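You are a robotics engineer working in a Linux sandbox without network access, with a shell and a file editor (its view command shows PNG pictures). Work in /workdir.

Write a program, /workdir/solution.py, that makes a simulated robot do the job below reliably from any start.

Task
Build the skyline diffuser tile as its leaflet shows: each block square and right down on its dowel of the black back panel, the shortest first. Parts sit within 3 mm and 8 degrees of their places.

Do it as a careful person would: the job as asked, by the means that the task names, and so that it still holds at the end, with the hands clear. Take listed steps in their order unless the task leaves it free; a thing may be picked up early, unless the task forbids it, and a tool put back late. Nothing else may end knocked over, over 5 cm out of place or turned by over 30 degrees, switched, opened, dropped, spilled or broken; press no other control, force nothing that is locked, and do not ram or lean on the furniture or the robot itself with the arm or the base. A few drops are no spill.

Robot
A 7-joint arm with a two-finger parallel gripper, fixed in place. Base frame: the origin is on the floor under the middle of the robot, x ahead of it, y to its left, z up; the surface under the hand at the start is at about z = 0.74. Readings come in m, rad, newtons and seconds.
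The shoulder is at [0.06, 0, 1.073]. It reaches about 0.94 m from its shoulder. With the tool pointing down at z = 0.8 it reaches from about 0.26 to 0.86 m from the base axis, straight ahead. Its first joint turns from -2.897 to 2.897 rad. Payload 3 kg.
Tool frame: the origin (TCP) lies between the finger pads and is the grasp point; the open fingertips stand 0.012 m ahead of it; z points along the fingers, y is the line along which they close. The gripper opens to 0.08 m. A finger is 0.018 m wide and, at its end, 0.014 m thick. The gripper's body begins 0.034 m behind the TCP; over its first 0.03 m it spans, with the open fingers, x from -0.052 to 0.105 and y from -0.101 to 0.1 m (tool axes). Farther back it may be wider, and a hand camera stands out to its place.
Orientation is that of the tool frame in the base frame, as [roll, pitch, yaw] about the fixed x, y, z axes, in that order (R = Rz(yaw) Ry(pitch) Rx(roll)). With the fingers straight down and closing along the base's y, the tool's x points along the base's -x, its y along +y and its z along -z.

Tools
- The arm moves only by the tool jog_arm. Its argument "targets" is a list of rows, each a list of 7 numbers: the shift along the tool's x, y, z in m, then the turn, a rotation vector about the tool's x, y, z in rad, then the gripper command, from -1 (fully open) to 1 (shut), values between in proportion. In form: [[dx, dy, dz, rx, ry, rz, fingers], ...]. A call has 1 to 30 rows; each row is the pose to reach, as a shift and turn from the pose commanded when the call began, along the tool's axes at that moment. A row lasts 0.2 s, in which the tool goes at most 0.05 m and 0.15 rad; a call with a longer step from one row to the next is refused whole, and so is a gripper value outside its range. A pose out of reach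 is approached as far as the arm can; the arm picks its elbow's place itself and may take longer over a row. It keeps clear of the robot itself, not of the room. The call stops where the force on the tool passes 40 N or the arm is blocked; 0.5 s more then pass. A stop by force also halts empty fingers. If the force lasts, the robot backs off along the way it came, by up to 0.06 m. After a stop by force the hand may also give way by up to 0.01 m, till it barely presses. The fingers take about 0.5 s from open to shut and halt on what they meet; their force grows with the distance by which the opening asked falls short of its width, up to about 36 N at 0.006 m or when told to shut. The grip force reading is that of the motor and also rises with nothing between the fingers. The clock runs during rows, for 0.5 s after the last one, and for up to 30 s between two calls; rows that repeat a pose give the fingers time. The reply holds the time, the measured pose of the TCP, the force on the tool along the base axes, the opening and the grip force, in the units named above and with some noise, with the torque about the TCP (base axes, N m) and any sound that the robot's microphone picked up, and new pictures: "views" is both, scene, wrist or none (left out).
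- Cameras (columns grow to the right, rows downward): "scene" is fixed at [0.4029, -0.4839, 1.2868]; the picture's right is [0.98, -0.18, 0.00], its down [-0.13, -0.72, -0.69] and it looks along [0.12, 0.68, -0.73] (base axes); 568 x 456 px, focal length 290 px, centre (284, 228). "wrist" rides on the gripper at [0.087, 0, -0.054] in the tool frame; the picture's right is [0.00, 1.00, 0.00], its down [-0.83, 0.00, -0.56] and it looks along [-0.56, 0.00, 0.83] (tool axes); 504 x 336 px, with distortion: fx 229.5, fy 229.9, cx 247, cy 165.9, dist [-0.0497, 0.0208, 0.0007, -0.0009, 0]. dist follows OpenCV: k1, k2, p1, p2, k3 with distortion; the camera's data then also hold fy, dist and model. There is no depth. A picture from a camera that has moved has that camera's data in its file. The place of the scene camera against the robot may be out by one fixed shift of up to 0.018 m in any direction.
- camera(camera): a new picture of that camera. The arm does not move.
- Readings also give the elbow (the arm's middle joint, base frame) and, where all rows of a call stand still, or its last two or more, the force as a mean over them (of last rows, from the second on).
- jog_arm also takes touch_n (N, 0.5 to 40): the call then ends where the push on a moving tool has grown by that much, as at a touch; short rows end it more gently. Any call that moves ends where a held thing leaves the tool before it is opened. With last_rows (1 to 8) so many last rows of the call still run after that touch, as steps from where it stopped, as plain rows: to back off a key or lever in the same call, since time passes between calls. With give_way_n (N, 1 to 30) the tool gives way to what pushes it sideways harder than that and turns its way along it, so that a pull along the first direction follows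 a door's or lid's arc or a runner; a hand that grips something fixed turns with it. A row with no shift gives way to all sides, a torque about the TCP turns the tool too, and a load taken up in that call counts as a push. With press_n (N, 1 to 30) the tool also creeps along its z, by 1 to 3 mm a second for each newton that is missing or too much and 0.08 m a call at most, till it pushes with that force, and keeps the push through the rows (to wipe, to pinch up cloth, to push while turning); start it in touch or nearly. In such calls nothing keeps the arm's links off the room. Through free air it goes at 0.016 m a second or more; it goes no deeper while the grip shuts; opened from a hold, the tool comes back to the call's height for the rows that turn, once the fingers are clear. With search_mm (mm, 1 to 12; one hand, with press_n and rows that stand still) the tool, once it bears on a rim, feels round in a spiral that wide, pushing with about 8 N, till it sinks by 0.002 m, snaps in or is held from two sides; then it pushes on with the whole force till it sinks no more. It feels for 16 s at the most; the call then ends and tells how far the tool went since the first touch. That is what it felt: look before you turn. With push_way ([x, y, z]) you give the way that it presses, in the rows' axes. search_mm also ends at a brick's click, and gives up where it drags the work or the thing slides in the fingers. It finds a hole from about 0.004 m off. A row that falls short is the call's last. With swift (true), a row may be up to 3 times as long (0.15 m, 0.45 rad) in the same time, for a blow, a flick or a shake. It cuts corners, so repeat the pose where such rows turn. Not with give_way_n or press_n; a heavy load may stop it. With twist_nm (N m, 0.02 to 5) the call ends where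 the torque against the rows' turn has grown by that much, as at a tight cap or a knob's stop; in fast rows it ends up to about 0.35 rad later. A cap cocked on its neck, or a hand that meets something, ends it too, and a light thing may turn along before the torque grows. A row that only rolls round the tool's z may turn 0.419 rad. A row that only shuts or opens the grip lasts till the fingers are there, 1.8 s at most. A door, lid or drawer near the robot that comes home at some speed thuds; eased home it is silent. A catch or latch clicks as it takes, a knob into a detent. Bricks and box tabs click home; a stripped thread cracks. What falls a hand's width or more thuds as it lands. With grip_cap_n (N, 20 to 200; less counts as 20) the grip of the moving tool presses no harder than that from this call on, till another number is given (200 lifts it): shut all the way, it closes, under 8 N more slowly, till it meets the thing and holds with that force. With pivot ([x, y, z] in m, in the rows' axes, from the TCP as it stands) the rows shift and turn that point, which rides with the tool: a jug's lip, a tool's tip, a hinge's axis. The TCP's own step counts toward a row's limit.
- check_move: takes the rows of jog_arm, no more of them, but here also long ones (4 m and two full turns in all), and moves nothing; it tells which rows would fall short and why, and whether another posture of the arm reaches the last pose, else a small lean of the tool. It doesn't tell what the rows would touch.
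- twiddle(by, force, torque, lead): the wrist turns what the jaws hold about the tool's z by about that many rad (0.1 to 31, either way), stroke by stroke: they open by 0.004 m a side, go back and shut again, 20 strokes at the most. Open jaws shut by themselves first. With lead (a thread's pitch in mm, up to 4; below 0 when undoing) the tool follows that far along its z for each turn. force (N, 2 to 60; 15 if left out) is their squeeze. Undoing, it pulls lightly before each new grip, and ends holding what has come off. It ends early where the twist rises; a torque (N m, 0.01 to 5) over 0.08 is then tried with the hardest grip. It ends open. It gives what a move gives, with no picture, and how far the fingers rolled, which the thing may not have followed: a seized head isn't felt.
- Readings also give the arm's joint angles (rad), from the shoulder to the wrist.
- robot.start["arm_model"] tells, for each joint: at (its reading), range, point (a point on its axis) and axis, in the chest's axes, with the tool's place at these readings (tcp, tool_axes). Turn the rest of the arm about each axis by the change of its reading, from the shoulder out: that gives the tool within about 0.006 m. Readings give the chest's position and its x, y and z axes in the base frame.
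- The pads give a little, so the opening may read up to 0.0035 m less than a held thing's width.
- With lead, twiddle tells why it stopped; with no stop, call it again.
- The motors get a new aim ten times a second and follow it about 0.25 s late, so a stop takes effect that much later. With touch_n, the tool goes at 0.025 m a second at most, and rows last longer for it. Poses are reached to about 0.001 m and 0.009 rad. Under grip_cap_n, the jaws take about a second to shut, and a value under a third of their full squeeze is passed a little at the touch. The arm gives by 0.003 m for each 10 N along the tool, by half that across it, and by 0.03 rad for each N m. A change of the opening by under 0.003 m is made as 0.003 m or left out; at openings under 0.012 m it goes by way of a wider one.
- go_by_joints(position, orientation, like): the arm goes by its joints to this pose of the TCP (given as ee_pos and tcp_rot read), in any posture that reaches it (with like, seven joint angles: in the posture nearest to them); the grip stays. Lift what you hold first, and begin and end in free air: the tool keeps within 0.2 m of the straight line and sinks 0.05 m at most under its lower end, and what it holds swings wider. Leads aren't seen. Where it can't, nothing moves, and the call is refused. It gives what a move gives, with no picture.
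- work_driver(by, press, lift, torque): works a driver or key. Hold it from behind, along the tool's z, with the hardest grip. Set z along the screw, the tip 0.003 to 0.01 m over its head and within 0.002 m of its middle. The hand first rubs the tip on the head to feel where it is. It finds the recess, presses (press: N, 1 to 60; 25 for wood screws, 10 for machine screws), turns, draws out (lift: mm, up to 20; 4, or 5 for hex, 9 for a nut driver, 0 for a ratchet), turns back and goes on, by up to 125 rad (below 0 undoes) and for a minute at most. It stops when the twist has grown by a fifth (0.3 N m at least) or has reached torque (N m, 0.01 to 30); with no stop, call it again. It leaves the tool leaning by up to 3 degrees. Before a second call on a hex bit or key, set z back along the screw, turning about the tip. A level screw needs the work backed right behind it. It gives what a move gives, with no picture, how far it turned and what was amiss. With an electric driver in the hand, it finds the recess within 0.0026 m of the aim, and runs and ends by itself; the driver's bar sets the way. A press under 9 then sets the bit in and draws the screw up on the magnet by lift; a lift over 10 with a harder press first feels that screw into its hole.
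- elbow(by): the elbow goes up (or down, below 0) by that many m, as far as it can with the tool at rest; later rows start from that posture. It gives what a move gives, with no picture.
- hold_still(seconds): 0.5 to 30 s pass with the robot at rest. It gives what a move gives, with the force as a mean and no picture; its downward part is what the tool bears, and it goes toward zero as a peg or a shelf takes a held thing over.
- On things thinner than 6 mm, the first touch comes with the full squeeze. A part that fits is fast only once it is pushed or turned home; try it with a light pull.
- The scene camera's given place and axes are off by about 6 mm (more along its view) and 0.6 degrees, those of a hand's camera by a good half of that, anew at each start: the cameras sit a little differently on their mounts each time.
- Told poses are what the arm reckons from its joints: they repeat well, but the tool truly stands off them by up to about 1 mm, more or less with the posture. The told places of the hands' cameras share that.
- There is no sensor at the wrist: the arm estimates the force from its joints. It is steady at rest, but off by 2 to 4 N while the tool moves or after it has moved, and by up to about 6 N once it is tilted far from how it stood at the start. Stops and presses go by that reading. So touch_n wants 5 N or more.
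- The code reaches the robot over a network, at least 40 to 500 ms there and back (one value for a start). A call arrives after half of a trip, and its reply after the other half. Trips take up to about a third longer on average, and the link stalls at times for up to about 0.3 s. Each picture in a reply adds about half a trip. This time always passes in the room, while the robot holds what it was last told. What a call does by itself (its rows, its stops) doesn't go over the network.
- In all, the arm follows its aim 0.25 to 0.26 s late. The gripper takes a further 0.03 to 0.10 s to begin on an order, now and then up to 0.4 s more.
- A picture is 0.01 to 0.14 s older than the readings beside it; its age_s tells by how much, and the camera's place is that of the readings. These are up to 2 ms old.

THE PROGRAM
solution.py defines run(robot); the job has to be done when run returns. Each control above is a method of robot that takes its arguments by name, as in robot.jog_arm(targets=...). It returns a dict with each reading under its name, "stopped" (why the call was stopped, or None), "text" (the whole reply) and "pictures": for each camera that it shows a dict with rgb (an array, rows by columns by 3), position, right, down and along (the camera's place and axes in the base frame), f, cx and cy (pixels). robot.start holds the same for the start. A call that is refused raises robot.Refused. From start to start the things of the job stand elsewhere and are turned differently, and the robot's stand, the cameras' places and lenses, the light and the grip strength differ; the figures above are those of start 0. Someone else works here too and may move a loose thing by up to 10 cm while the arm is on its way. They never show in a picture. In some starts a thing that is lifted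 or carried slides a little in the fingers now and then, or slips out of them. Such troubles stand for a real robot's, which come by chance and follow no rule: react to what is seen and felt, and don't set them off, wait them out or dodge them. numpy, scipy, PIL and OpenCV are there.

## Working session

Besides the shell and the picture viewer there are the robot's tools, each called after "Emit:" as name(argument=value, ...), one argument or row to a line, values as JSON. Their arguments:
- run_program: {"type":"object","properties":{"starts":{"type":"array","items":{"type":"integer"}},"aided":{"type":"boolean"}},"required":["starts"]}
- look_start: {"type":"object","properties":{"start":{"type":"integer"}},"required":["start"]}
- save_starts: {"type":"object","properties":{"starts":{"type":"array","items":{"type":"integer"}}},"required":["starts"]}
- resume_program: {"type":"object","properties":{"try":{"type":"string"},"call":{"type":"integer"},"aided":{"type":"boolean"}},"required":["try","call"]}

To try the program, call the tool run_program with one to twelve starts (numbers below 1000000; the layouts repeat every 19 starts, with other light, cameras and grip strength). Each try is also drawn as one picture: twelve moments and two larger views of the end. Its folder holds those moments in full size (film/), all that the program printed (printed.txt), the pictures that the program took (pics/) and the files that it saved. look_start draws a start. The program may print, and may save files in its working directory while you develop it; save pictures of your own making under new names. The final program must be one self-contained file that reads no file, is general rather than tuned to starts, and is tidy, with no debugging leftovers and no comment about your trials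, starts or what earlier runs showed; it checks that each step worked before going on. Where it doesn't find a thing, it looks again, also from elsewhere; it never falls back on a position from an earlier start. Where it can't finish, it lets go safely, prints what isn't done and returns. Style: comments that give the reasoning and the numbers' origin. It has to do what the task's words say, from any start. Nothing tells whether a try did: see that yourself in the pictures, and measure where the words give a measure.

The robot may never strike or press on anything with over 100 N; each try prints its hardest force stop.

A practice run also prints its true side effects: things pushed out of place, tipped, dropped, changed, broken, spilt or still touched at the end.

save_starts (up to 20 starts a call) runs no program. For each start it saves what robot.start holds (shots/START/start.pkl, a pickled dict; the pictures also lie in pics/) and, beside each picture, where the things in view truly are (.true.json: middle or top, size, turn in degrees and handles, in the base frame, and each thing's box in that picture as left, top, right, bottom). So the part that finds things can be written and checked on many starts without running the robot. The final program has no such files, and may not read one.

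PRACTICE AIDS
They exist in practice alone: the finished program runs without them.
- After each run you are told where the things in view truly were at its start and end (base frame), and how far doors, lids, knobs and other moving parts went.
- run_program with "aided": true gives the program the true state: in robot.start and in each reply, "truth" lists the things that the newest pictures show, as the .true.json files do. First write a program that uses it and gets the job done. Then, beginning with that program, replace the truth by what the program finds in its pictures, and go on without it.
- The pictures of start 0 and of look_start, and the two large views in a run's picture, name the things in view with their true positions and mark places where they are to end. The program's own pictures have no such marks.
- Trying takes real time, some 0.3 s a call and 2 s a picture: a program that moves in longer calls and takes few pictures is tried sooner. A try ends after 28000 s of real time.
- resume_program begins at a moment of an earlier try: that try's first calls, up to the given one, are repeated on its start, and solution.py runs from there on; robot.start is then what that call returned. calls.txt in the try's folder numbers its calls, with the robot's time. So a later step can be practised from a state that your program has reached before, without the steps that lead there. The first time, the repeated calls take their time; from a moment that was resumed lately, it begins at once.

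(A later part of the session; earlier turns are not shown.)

Emit:
run_program(
  starts=[4016,4017,4018,4019,4020,4021,4022,4023,4024,4025,4026,4027],
)

```text
start 4016: the program ran to its end; ended at 541 s after 323 calls; force stops 0; side effects: none; picture: runs/033_start4016/film.png
truly, at the start (base frame, m): white diffuser block middle [0.361, 0.801, 0.754], turned -63.0 degrees; white diffuser block middle [0.378, 0.438, 0.754], turned 113.0 degrees; orange diffuser block middle [0.521, 0.343, 0.762], turned -7.0 degrees; orange diffuser block middle [0.293, 0.469, 0.762], turned -31.0 degrees; teal diffuser block middle [0.357, 0.692, 0.769], turned 129.0 degrees; teal diffuser block middle [0.374, 0.329, 0.769], turned 44.0 degrees; grey diffuser block middle [0.65, 0.297, 0.777], turned 18.0 degrees; grey diffuser block middle [0.16, 0.483, 0.777], turned -152.0 degrees; brown diffuser block middle [0.566, 0.493, 0.784], turned -33.0 degrees; brown diffuser block middle [0.256, 0.579, 0.784], turned 46.0 degrees
truly, at the end (base frame, m): white diffuser block middle [0.442, 0.563, 0.766], turned -45.0 degrees; white diffuser block middle [0.355, 0.592, 0.766], turned 45.0 degrees; orange diffuser block middle [0.384, 0.562, 0.774], turned 135.0 degrees; orange diffuser block middle [0.471, 0.533, 0.774], turned -135.0 degrees; teal diffuser block middle [0.442, 0.504, 0.781], turned 135.0 degrees; teal diffuser block middle [0.384, 0.62, 0.781], turned 45.0 degrees; grey diffuser block middle [0.414, 0.534, 0.789], turned 45.0 degrees; grey diffuser block middle [0.5, 0.504, 0.789], turned -135.0 degrees; brown diffuser block middle [0.413, 0.591, 0.796], turned -45.0 degrees; brown diffuser block middle [0.471, 0.475, 0.796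], turned 45.0 degrees; diffuser leaflet middle [0.625, 0.647, 0.873], turned -42.0 degrees; red scrap tray middle [0.626, 0.124, 0.752], turned -45.0 degrees
10 of 10 blocks are on their dowels.

start 4017: the program ran to its end; ended at 736 s after 346 calls; force stops 0; side effects: none; picture: runs/033_start4017/film.png
truly, at the start (base frame, m): white diffuser block middle [0.479, 0.269, 0.754], turned -62.0 degrees; white diffuser block middle [0.336, 0.098, 0.754], turned -110.0 degrees; orange diffuser block middle [0.501, -0.217, 0.762], turned 4.0 degrees; orange diffuser block middle [0.422, 0.09, 0.762], turned -39.0 degrees; teal diffuser block middle [0.666, 0.177, 0.769], turned 37.0 degrees; teal diffuser block middle [0.446, -0.126, 0.769], turned -109.0 degrees; grey diffuser block middle [0.592, -0.145, 0.777], turned -90.0 degrees; grey diffuser block middle [0.327, 0.192, 0.777], turned 60.0 degrees; brown diffuser block middle [0.657, -0.017, 0.784], turned -43.0 degrees; brown diffuser block middle [0.458, 0.19, 0.784], turned 109.0 degrees; diffuser leaflet middle [0.817, -0.021, 0.873], turned -93.0 degrees
truly, at the end (base frame, m): white diffuser block middle [0.519, 0.118, 0.766], turned -180.0 degrees; white diffuser block middle [0.561, 0.035, 0.766], turned 0.0 degrees; orange diffuser block middle [0.56, -0.005, 0.774], turned 1.0 degrees; orange diffuser block middle [0.519, 0.076, 0.774], turned 1.0 degrees; teal diffuser block middle [0.56, 0.117, 0.781], turned -90.0 degrees; teal diffuser block middle [0.519, -0.006, 0.781], turned -90.0 degrees; grey diffuser block middle [0.56, -0.047, 0.789], turned -90.0 degrees; grey diffuser block middle [0.52, 0.035, 0.789], turned 90.0 degrees; brown diffuser block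 middle [0.56, 0.077, 0.796], turned 1.0 degrees; brown diffuser block middle [0.519, -0.047, 0.796], turned 90.0 degrees; diffuser leaflet middle [0.817, -0.021, 0.873], turned -93.0 degrees
10 of 10 blocks are on their dowels.

start 4018: the program ran to its end; ended at 1107 s after 606 calls; force stops 0; side effects: none; picture: runs/033_start4018/film.png
truly, at the start (base frame, m): white diffuser block middle [0.242, 0.727, 0.754], turned 57.0 degrees; white diffuser block middle [0.315, 0.44, 0.754], turned -40.0 degrees; orange diffuser block middle [0.536, 0.313, 0.762], turned 46.0 degrees; orange diffuser block middle [0.26, 0.404, 0.762], turned 132.0 degrees; teal diffuser block middle [0.327, 0.766, 0.769], turned -59.0 degrees; teal diffuser block middle [0.322, 0.356, 0.769], turned -35.0 degrees; grey diffuser block middle [0.579, 0.246, 0.777], turned -117.0 degrees; grey diffuser block middle [0.175, 0.567, 0.777], turned -71.0 degrees; brown diffuser block middle [0.533, 0.524, 0.784], turned 58.0 degrees; brown diffuser block middle [0.213, 0.643, 0.784], turned 141.0 degrees
truly, at the end (base frame, m): white diffuser block middle [0.373, 0.562, 0.766], turned 135.0 degrees; white diffuser block middle [0.284, 0.592, 0.766], turned -44.0 degrees; orange diffuser block middle [0.314, 0.562, 0.774], turned -135.0 degrees; orange diffuser block middle [0.402, 0.534, 0.774], turned 135.0 degrees; teal diffuser block middle [0.313, 0.621, 0.781], turned -45.0 degrees; teal diffuser block middle [0.372, 0.504, 0.781], turned -135.0 degrees; grey diffuser block middle [0.429, 0.504, 0.789], turned -135.0 degrees; grey diffuser block middle [0.343, 0.533, 0.789], turned -45.0 degrees; brown diffuser block middle [0.342, 0.591, 0.796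], turned 45.0 degrees; brown diffuser block middle [0.4, 0.476, 0.796], turned 45.0 degrees; diffuser leaflet middle [0.531, 0.821, 0.873], turned -45.0 degrees
Looking again: the white block is not where it was.
Looking again: the block slipped out of the fingers.
Looking again: the block slipped out of the fingers.
Looking again: the block slipped out of the fingers.
10 of 10 blocks are on their dowels.

start 4019: the program ran to its end; ended at 455 s after 289 calls; force stops 0; side effects: none; picture: runs/033_start4019/film.png
truly, at the start (base frame, m): white diffuser block middle [0.581, 0.232, 0.754], turned -102.0 degrees; white diffuser block middle [0.408, -0.007, 0.754], turned -71.0 degrees; orange diffuser block middle [0.563, -0.211, 0.762], turned -80.0 degrees; orange diffuser block middle [0.427, 0.066, 0.762], turned 53.0 degrees; teal diffuser block middle [0.683, 0.232, 0.769], turned -114.0 degrees; teal diffuser block middle [0.486, -0.17, 0.769], turned -21.0 degrees; grey diffuser block middle [0.644, -0.221, 0.777], turned 44.0 degrees; grey diffuser block middle [0.342, 0.108, 0.777], turned -180.0 degrees; brown diffuser block middle [0.69, 0.016, 0.784], turned -87.0 degrees; brown diffuser block middle [0.457, 0.268, 0.784], turned 30.0 degrees
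truly, at the end (base frame, m): white diffuser block middle [0.561, 0.035, 0.766], turned -90.0 degrees; white diffuser block middle [0.52, 0.116, 0.766], turned -90.0 degrees; orange diffuser block middle [0.561, -0.006, 0.774], turned 0.0 degrees; orange diffuser block middle [0.52, 0.076, 0.774], turned 180.0 degrees; teal diffuser block middle [0.561, 0.117, 0.781], turned -90.0 degrees; teal diffuser block middle [0.52, -0.006, 0.781], turned 0.0 degrees; grey diffuser block middle [0.52, 0.034, 0.789], turned 90.0 degrees; grey diffuser block middle [0.561, -0.046, 0.789], turned 90.0 degrees; brown diffuser block middle [0.519, -0.046, 0.796], turned -90.0 degrees; brown diffuser block middle [0.56, 0.075, 0.796], turned -90.0 degrees; diffuser leaflet middle [0.839, -0.043, 0.873], turned -91.0 degrees
10 of 10 blocks are on their dowels.

start 4020: the program ran to its end; ended at 484 s after 289 calls; force stops 0; side effects: none; picture: runs/033_start4020/film.png
truly, at the start (base frame, m): white diffuser block middle [0.508, 0.321, 0.754], turned -117.0 degrees; white diffuser block middle [0.362, 0.116, 0.754], turned -135.0 degrees; orange diffuser block middle [0.528, -0.057, 0.762], turned 34.0 degrees; orange diffuser block middle [0.366, 0.242, 0.762], turned 40.0 degrees; teal diffuser block middle [0.661, 0.224, 0.769], turned 5.0 degrees; teal diffuser block middle [0.413, 0.036, 0.769], turned 115.0 degrees; grey diffuser block middle [0.648, -0.007, 0.777], turned 153.0 degrees; grey diffuser block middle [0.361, 0.335, 0.777], turned -111.0 degrees; brown diffuser block middle [0.632, -0.078, 0.784], turned 132.0 degrees; brown diffuser block middle [0.445, 0.247, 0.784], turned 94.0 degrees; red scrap tray middle [0.38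, -0.305, 0.752], turned -90.0 degrees; microphone capsule middle [0.59, -0.345, 0.753], turned -90.0 degrees; microphone sleeve middle [0.59, -0.425, 0.77], turned -90.0 degrees; microphone leaflet middle [0.779, -0.415, 0.873], turned -90.0 degrees
truly, at the end (base frame, m): white diffuser block middle [0.56, 0.135, 0.766], turned 89.0 degrees; white diffuser block middle [0.519, 0.218, 0.766], turned -90.0 degrees; orange diffuser block middle [0.52, 0.175, 0.774], turned 89.0 degrees; orange diffuser block middle [0.561, 0.094, 0.774], turned -90.0 degrees; teal diffuser block middle [0.519, 0.094, 0.781], turned 0.0 degrees; teal diffuser block middle [0.56, 0.217, 0.781], turned 90.0 degrees; grey diffuser block middle [0.52, 0.134, 0.789], turned 179.0 degrees; grey diffuser block middle [0.561, 0.053, 0.789], turned -90.0 degrees; brown diffuser block middle [0.56, 0.176, 0.796], turned 180.0 degrees; brown diffuser block middle [0.519, 0.053, 0.796], turned 90.0 degrees; diffuser leaflet middle [0.856, 0.116, 0.873], turned -90.0 degrees
10 of 10 blocks are on their dowels.

start 4021: the program ran to its end; ended at 648 s after 328 calls; force stops 0; side effects: none; picture: runs/033_start4021/film.png
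truly, at the start (base frame, m): white diffuser block middle [0.582, 0.291, 0.754], turned 153.0 degrees; white diffuser block middle [0.415, 0.07, 0.754], turned -95.0 degrees; orange diffuser block middle [0.549, -0.189, 0.762], turned 178.0 degrees; orange diffuser block middle [0.434, 0.151, 0.762], turned -118.0 degrees; teal diffuser block middle [0.671, 0.243, 0.769], turned -75.0 degrees; teal diffuser block middle [0.339, -0.083, 0.769], turned -147.0 degrees; grey diffuser block middle [0.545, -0.314, 0.777], turned -40.0 degrees; grey diffuser block middle [0.32, 0.191, 0.777], turned -57.0 degrees; brown diffuser block middle [0.692, -0.123, 0.784], turned 14.0 degrees; brown diffuser block middle [0.506, 0.217, 0.784], turned 43.0 degrees; snake plant middle [0.44, 0.49, 0.8], turned 180.0 degrees
truly, at the end (base frame, m): white diffuser block middle [0.561, 0.035, 0.766], turned -90.0 degrees; white diffuser block middle [0.52, 0.116, 0.766], turned -90.0 degrees; orange diffuser block middle [0.561, -0.006, 0.774], turned -90.0 degrees; orange diffuser block middle [0.52, 0.075, 0.774], turned 0.0 degrees; teal diffuser block middle [0.52, -0.006, 0.781], turned 180.0 degrees; teal diffuser block middle [0.561, 0.117, 0.781], turned -180.0 degrees; grey diffuser block middle [0.52, 0.035, 0.789], turned 90.0 degrees; grey diffuser block middle [0.56, -0.047, 0.789], turned -90.0 degrees; brown diffuser block middle [0.56, 0.076, 0.796], turned 0.0 degrees; brown diffuser block middle [0.519, -0.048, 0.796], turned 0.0 degrees; diffuser leaflet middle [0.856, -0.001, 0.873], turned -92.0 degrees
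10 of 10 blocks are on their dowels.

start 4022: the program ran to its end; ended at 497 s after 285 calls; force stops 0; side effects: none; picture: runs/033_start4022/film.png
truly, at the start (base frame, m): white diffuser block middle [0.195, 0.724, 0.754], turned -38.0 degrees; white diffuser block middle [0.315, 0.403, 0.754], turned 71.0 degrees; orange diffuser block middle [0.609, 0.348, 0.762], turned -31.0 degrees; orange diffuser block middle [0.247, 0.511, 0.762], turned 55.0 degrees; teal diffuser block middle [0.302, 0.722, 0.769], turned 1.0 degrees; teal diffuser block middle [0.374, 0.328, 0.769], turned 21.0 degrees; grey diffuser block middle [0.616, 0.48, 0.777], turned -141.0 degrees; grey diffuser block middle [0.166, 0.492, 0.777], turned 37.0 degrees; brown diffuser block middle [0.538, 0.515, 0.784], turned 148.0 degrees; brown diffuser block middle [0.119, 0.579, 0.784], turned -77.0 degrees
truly, at the end (base frame, m): white diffuser block middle [0.372, 0.563, 0.766], turned -45.0 degrees; white diffuser block middle [0.285, 0.591, 0.766], turned 135.0 degrees; orange diffuser block middle [0.314, 0.563, 0.774], turned 45.0 degrees; orange diffuser block middle [0.401, 0.534, 0.774], turned 135.0 degrees; teal diffuser block middle [0.313, 0.62, 0.781], turned -45.0 degrees; teal diffuser block middle [0.372, 0.504, 0.781], turned 45.0 degrees; grey diffuser block middle [0.343, 0.534, 0.789], turned -135.0 degrees; grey diffuser block middle [0.43, 0.504, 0.789], turned -135.0 degrees; brown diffuser block middle [0.4, 0.475, 0.796], turned 135.0 degrees; brown diffuser block middle [0.343, 0.591, 0.796], turned -135.0 degrees; diffuser leaflet middle [0.519, 0.791, 0.873], turned -56.0 degrees
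10 of 10 blocks are on their dowels.

start 4023: the program ran to its end; ended at 643 s after 368 calls; force stops 0; side effects: none; picture: runs/033_start4023/film.png
truly, at the start (base frame, m): white diffuser block middle [0.398, 0.669, 0.754], turned 12.0 degrees; white diffuser block middle [0.341, 0.333, 0.754], turned 169.0 degrees; orange diffuser block middle [0.692, 0.285, 0.762], turned -140.0 degrees; orange diffuser block middle [0.255, 0.379, 0.762], turned -70.0 degrees; teal diffuser block middle [0.298, 0.68, 0.769], turned -179.0 degrees; teal diffuser block middle [0.43, 0.232, 0.769], turned -123.0 degrees; grey diffuser block middle [0.566, 0.378, 0.777], turned -48.0 degrees; grey diffuser block middle [0.194, 0.34, 0.777], turned -80.0 degrees; brown diffuser block middle [0.545, 0.301, 0.784], turned 106.0 degrees; brown diffuser block middle [0.183, 0.535, 0.784], turned -25.0 degrees
truly, at the end (base frame, m): white diffuser block middle [0.407, 0.456, 0.766], turned 135.0 degrees; white diffuser block middle [0.321, 0.485, 0.766], turned -45.0 degrees; orange diffuser block middle [0.349, 0.456, 0.774], turned -45.0 degrees; orange diffuser block middle [0.437, 0.427, 0.774], turned 45.0 degrees; teal diffuser block middle [0.35, 0.514, 0.781], turned -45.0 degrees; teal diffuser block middle [0.407, 0.398, 0.781], turned -135.0 degrees; grey diffuser block middle [0.379, 0.428, 0.789], turned 44.0 degrees; grey diffuser block middle [0.464, 0.398, 0.789], turned -135.0 degrees; brown diffuser block middle [0.436, 0.369, 0.796], turned 135.0 degrees; brown diffuser block middle [0.378, 0.485, 0.796], turned -135.0 degrees; diffuser leaflet middle [0.653, 0.626, 0.873], turned -45.0 degrees
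Looking again: the teal block is not where it was.
10 of 10 blocks are on their dowels.

start 4024: the program ran to its end; ended at 482 s after 283 calls; force stops 0; side effects: none; picture: runs/033_start4024/film.png
truly, at the start (base frame, m): white diffuser block middle [0.147, 0.674, 0.754], turned -131.0 degrees; white diffuser block middle [0.298, 0.389, 0.754], turned -50.0 degrees; orange diffuser block middle [0.548, 0.254, 0.762], turned 1.0 degrees; orange diffuser block middle [0.209, 0.492, 0.762], turned -76.0 degrees; teal diffuser block middle [0.255, 0.751, 0.769], turned 176.0 degrees; teal diffuser block middle [0.287, 0.267, 0.769], turned -11.0 degrees; grey diffuser block middle [0.593, 0.354, 0.777], turned -14.0 degrees; grey diffuser block middle [0.11, 0.408, 0.777], turned 133.0 degrees; brown diffuser block middle [0.432, 0.329, 0.784], turned -93.0 degrees; brown diffuser block middle [0.033, 0.53, 0.784], turned -25.0 degrees
truly, at the end (base frame, m): white diffuser block middle [0.337, 0.527, 0.766], turned 135.0 degrees; white diffuser block middle [0.249, 0.556, 0.766], turned -45.0 degrees; orange diffuser block middle [0.365, 0.497, 0.774], turned 45.0 degrees; orange diffuser block middle [0.277, 0.527, 0.774], turned 45.0 degrees; teal diffuser block middle [0.278, 0.585, 0.781], turned -135.0 degrees; teal diffuser block middle [0.336, 0.469, 0.781], turned -45.0 degrees; grey diffuser block middle [0.394, 0.469, 0.789], turned -45.0 degrees; grey diffuser block middle [0.308, 0.498, 0.789], turned 45.0 degrees; brown diffuser block middle [0.365, 0.44, 0.796], turned -135.0 degrees; brown diffuser block middle [0.306, 0.556, 0.796], turned -45.0 degrees; diffuser leaflet middle [0.505, 0.635, 0.873],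 turned -43.0 degrees
10 of 10 blocks are on their dowels.

start 4025: the program ran to its end; ended at 541 s after 280 calls; force stops 0; side effects: none; picture: runs/033_start4025/film.png
truly, at the start (base frame, m): white diffuser block middle [0.682, 0.187, 0.754], turned -51.0 degrees; white diffuser block middle [0.375, -0.021, 0.754], turned 159.0 degrees; orange diffuser block middle [0.433, -0.273, 0.762], turned -76.0 degrees; orange diffuser block middle [0.42, -0.09, 0.762], turned 175.0 degrees; teal diffuser block middle [0.552, 0.144, 0.769], turned -173.0 degrees; teal diffuser block middle [0.459, -0.183, 0.769], turned 151.0 degrees; grey diffuser block middle [0.644, -0.256, 0.777], turned -29.0 degrees; grey diffuser block middle [0.355, 0.17, 0.777], turned 155.0 degrees; brown diffuser block middle [0.583, -0.162, 0.784], turned -135.0 degrees; brown diffuser block middle [0.473, 0.166, 0.784], turned -61.0 degrees; diffuser leaflet middle [0.823, -0.086, 0.873], turned -99.0 degrees
truly, at the end (base frame, m): white diffuser block middle [0.561, -0.015, 0.766], turned -90.0 degrees; white diffuser block middle [0.52, 0.067, 0.766], turned 0.0 degrees; orange diffuser block middle [0.519, 0.026, 0.774], turned 90.0 degrees; orange diffuser block middle [0.561, -0.056, 0.774], turned 90.0 degrees; teal diffuser block middle [0.56, 0.067, 0.781], turned -180.0 degrees; teal diffuser block middle [0.519, -0.056, 0.781], turned 180.0 degrees; grey diffuser block middle [0.561, -0.097, 0.789], turned -90.0 degrees; grey diffuser block middle [0.52, -0.016, 0.789], turned 88.0 degrees; brown diffuser block middle [0.519, -0.098, 0.796], turned -90.0 degrees; brown diffuser block middle [0.56, 0.026, 0.796], turned 0.0 degrees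; diffuser leaflet middle [0.823, -0.086, 0.873], turned -99.0 degrees
10 of 10 blocks are on their dowels.

start 4026: the program ran to its end; ended at 723 s after 428 calls; force stops 0; side effects: none; picture: runs/033_start4026/film.png
truly, at the start (base frame, m): white diffuser block middle [0.634, 0.284, 0.754], turned 118.0 degrees; white diffuser block middle [0.343, -0.013, 0.754], turned -94.0 degrees; orange diffuser block middle [0.4, -0.121, 0.762], turned -21.0 degrees; orange diffuser block middle [0.383, 0.153, 0.762], turned -94.0 degrees; teal diffuser block middle [0.696, 0.368, 0.769], turned -138.0 degrees; teal diffuser block middle [0.421, 0.068, 0.769], turned -75.0 degrees; grey diffuser block middle [0.544, -0.103, 0.777], turned 159.0 degrees; grey diffuser block middle [0.353, 0.307, 0.777], turned -44.0 degrees; brown diffuser block middle [0.661, 0.031, 0.784], turned -156.0 degrees; brown diffuser block middle [0.443, 0.261, 0.784], turned 178.0 degrees; diffuser leaflet middle [0.827, 0.089, 0.873], turned -97.0 degrees
truly, at the end (base frame, m): white diffuser block middle [0.52, 0.217, 0.766], turned -90.0 degrees; white diffuser block middle [0.561, 0.135, 0.766], turned 0.0 degrees; orange diffuser block middle [0.519, 0.176, 0.774], turned 90.0 degrees; orange diffuser block middle [0.561, 0.093, 0.774], turned -90.0 degrees; teal diffuser block middle [0.56, 0.217, 0.781], turned -90.0 degrees; teal diffuser block middle [0.519, 0.093, 0.781], turned -90.0 degrees; grey diffuser block middle [0.519, 0.134, 0.789], turned -90.0 degrees; grey diffuser block middle [0.56, 0.053, 0.789], turned -90.0 degrees; brown diffuser block middle [0.56, 0.177, 0.796], turned 180.0 degrees; brown diffuser block middle [0.519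, 0.052, 0.796], turned 180.0 degrees; diffuser leaflet middle [0.827, 0.089, 0.873], turned -97.0 degrees; red scrap tray middle [0.38, -0.305, 0.752], turned -90.0 degrees
Looking again: the block slipped out of the fingers.
Looking again: the block slipped out of the fingers.
10 of 10 blocks are on their dowels.

start 4027: the program ran to its end; ended at 601 s after 331 calls; force stops 0; side effects: none; picture: runs/033_start4027/film.png
truly, at the start (base frame, m): white diffuser block middle [0.569, 0.242, 0.754], turned -120.0 degrees; white diffuser block middle [0.313, 0.028, 0.754], turned 61.0 degrees; orange diffuser block middle [0.62, -0.309, 0.762], turned -90.0 degrees; orange diffuser block middle [0.4, 0.051, 0.762], turned 20.0 degrees; teal diffuser block middle [0.66, 0.197, 0.769], turned -60.0 degrees; teal diffuser block middle [0.461, -0.127, 0.769], turned 131.0 degrees; grey diffuser block middle [0.681, -0.241, 0.777], turned 3.0 degrees; grey diffuser block middle [0.324, 0.137, 0.777], turned -123.0 degrees; brown diffuser block middle [0.626, -0.153, 0.784], turned -115.0 degrees; brown diffuser block middle [0.432, 0.19, 0.784], turned -34.0 degrees; diffuser leaflet middle [0.81, 0.026, 0.873], turned -89.0 degrees
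truly, at the end (base frame, m): white diffuser block middle [0.519, 0.117, 0.766], turned 180.0 degrees; white diffuser block middle [0.561, 0.035, 0.766], turned 0.0 degrees; orange diffuser block middle [0.561, -0.006, 0.774], turned 179.0 degrees; orange diffuser block middle [0.519, 0.076, 0.774], turned 180.0 degrees; teal diffuser block middle [0.561, 0.117, 0.781], turned 180.0 degrees; teal diffuser block middle [0.519, -0.007, 0.781], turned 180.0 degrees; grey diffuser block middle [0.561, -0.048, 0.789], turned 90.0 degrees; grey diffuser block middle [0.519, 0.035, 0.789], turned 90.0 degrees; brown diffuser block middle [0.56, 0.075, 0.796], turned -90.0 degrees; brown diffuser block middle [0.52, -0.047, 0.796], turned -90.0 degrees; diffuser leaflet middle [0.81, 0.026, 0.873], turned -89.0 degrees
10 of 10 blocks are on their dowels.
```

```bash
cd /workdir; md5sum solution.py runs/033_start4027/solution.py runs/028_start4004/solution.py
python3 - <<'E'
import numpy as np
# true end places (x y z turn) as reported, in the order white, white, orange, orange, teal, teal, grey, grey, brown, brown
D={
4016:"442 563 766 -45;355 592 766 45;384 562 774 135;471 533 774 -135;442 504 781 135;384 620 781 45;414 534 789 45;500 504 789 -135;413 591 796 -45;471 475 796 45",
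4017:"519 118 766 -180;561 35 766 0;560 -5 774 1;519 76 774 1;560 117 781 -90;519 -6 781 -90;560 -47 789 -90;520 35 789 90;560 77 796 1;519 -47 796 90",
4018:"373 562 766 135;284 592 766 -44;314 562 774 -135;402 534 774 135;313 621 781 -45;372 504 781 -135;429 504 789 -135;343 533 789 -45;342 591 796 45;400 476 796 45",
4019:"561 35 766 -90;520 116 766 -90;561 -6 774 0;520 76 774 180;561 117 781 -90;520 -6 781 0;520 34 789 90;561 -46 789 90;519 -46 796 -90;560 75 796 -90",
4020:"560 135 766 89;519 218 766 -90;520 175 774 89;561 94 774 -90;519 94 781 0;560 217 781 90;520 134 789 179;561 53 789 -90;560 176 796 180;519 53 796 90",
4021:"561 35 766 -90;520 116 766 -90;561 -6 774 -90;520 75 774 0;520 -6 781 180;561 117 781 -180;520 35 789 90;560 -47 789 -90;560 76 796 0;519 -48 796 0",
4022:"372 563 766 -45;285 591 766 135;314 563 774 45;401 534 774 135;313 620 781 -45;372 504 781 45;343 534 789 -135;430 504 789 -135;400 475 796 135;343 591 796 -135",
4023:"407 456 766 135;321 485 766 -45;349 456 774 -45;437 427 774 45;350 514 781 -45;407 398 781 -135;379 428 789 44;464 398 789 -135;436 369 796 135;378 485 796 -135",
4024:"337 527 766 135;249 556 766 -45;365 497 774 45;277 527 774 45;278 585 781 -135;336 469 781 -45;394 469 789 -45;308 498 789 45;365 440 796 -135;306 556 796 -45",
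4025:"561 -15 766 -90;520 67 766 0;519 26 774 90;561 -56 774 90;560 67 781 -180;519 -56 781 180;561 -97 789 -90;520 -16 789 88;519 -98 796 -90;560 26 796 0",
4026:"520 217 766 -90;561 135 766 0;519 176 774 90;561 93 774 -90;560 217 781 -90;519 93 781 -90;519 134 789 -90;560 53 789 -90;560 177 796 180;519 52 796 180",
4027:"519 117 766 180;561 35 766 0;561 -6 774 179;519 76 774 180;561 117 781 180;519 -7 781 180;561 -48 789 90;519 35 789 90;560 75 796 -90;520 -47 796 -90"}
col=np.repeat(list("WOTGB"),2); H=np.repeat([28,43,58,73,88],2)
for s,t in D.items():
    a=np.array([r.split() for r in t.split(';')],float); p=a[:,:2]-a[:,:2].mean(0)
    yaw=45 if np.ptp(p[:,0])>60 else 0; c,n=np.cos(np.radians(yaw)),np.sin(np.radians(yaw))
    q=p@np.array([[c,-n],[n,c]]); row=(q[:,0]>0)*1; k=np.round(2-q[:,1]/41).astype(int)
    err=np.hypot(q[:,0]-(row-.5)*41,q[:,1]-(2-k)*41); g=np.full((2,5),'.'); g[row,k]=col
    print(s,''.join(g[0]),''.join(g[1]),'xy %.1f mm  z %.1f mm  turn %.0f deg'%(err.max(),abs(a[:,2]-H/2-752).max(),abs((a[:,3]-yaw+45)%90-45).max()))
E
```

```text
b97917914521071284c447e8e9b3abd8  solution.py
b97917914521071284c447e8e9b3abd8  runs/033_start4027/solution.py
b97917914521071284c447e8e9b3abd8  runs/028_start4004/solution.py
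4016 WOGTB TBWOG xy 1.1 mm  z 0.5 mm  turn 0 deg
4017 WOGTB TBWOG xy 0.9 mm  z 0.5 mm  turn 1 deg
4018 WOGTB TBWOG xy 1.4 mm  z 0.5 mm  turn 1 deg
4019 WOGTB TBWOG xy 1.4 mm  z 0.5 mm  turn 0 deg
4020 WOGTB TBWOG xy 1.2 mm  z 0.5 mm  turn 1 deg
4021 WOGTB TBWOG xy 1.0 mm  z 0.5 mm  turn 0 deg
4022 WOGTB TBWOG xy 0.9 mm  z 0.5 mm  turn 0 deg
4023 WOGTB TBWOG xy 1.3 mm  z 0.5 mm  turn 1 deg
4024 WOGTB TBWOG xy 1.0 mm  z 0.5 mm  turn 0 deg
4025 WOGTB TBWOG xy 0.9 mm  z 0.5 mm  turn 2 deg
4026 WOGTB TBWOG xy 1.3 mm  z 0.5 mm  turn 0 deg
4027 WOGTB TBWOG xy 0.9 mm  z 0.5 mm  turn 1 deg
```

View /workdir/runs/033_start4018/film.png

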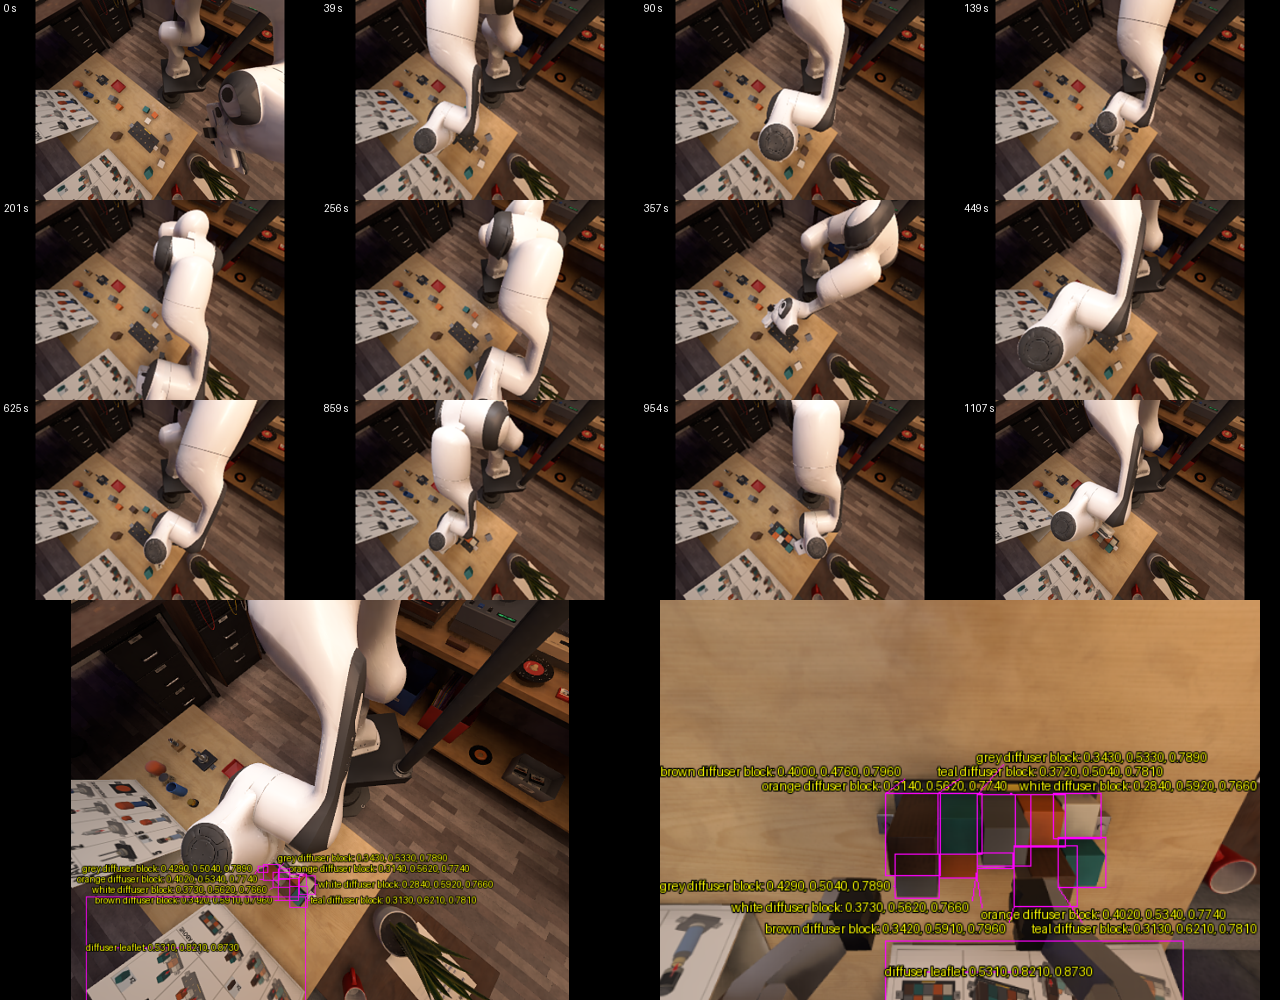

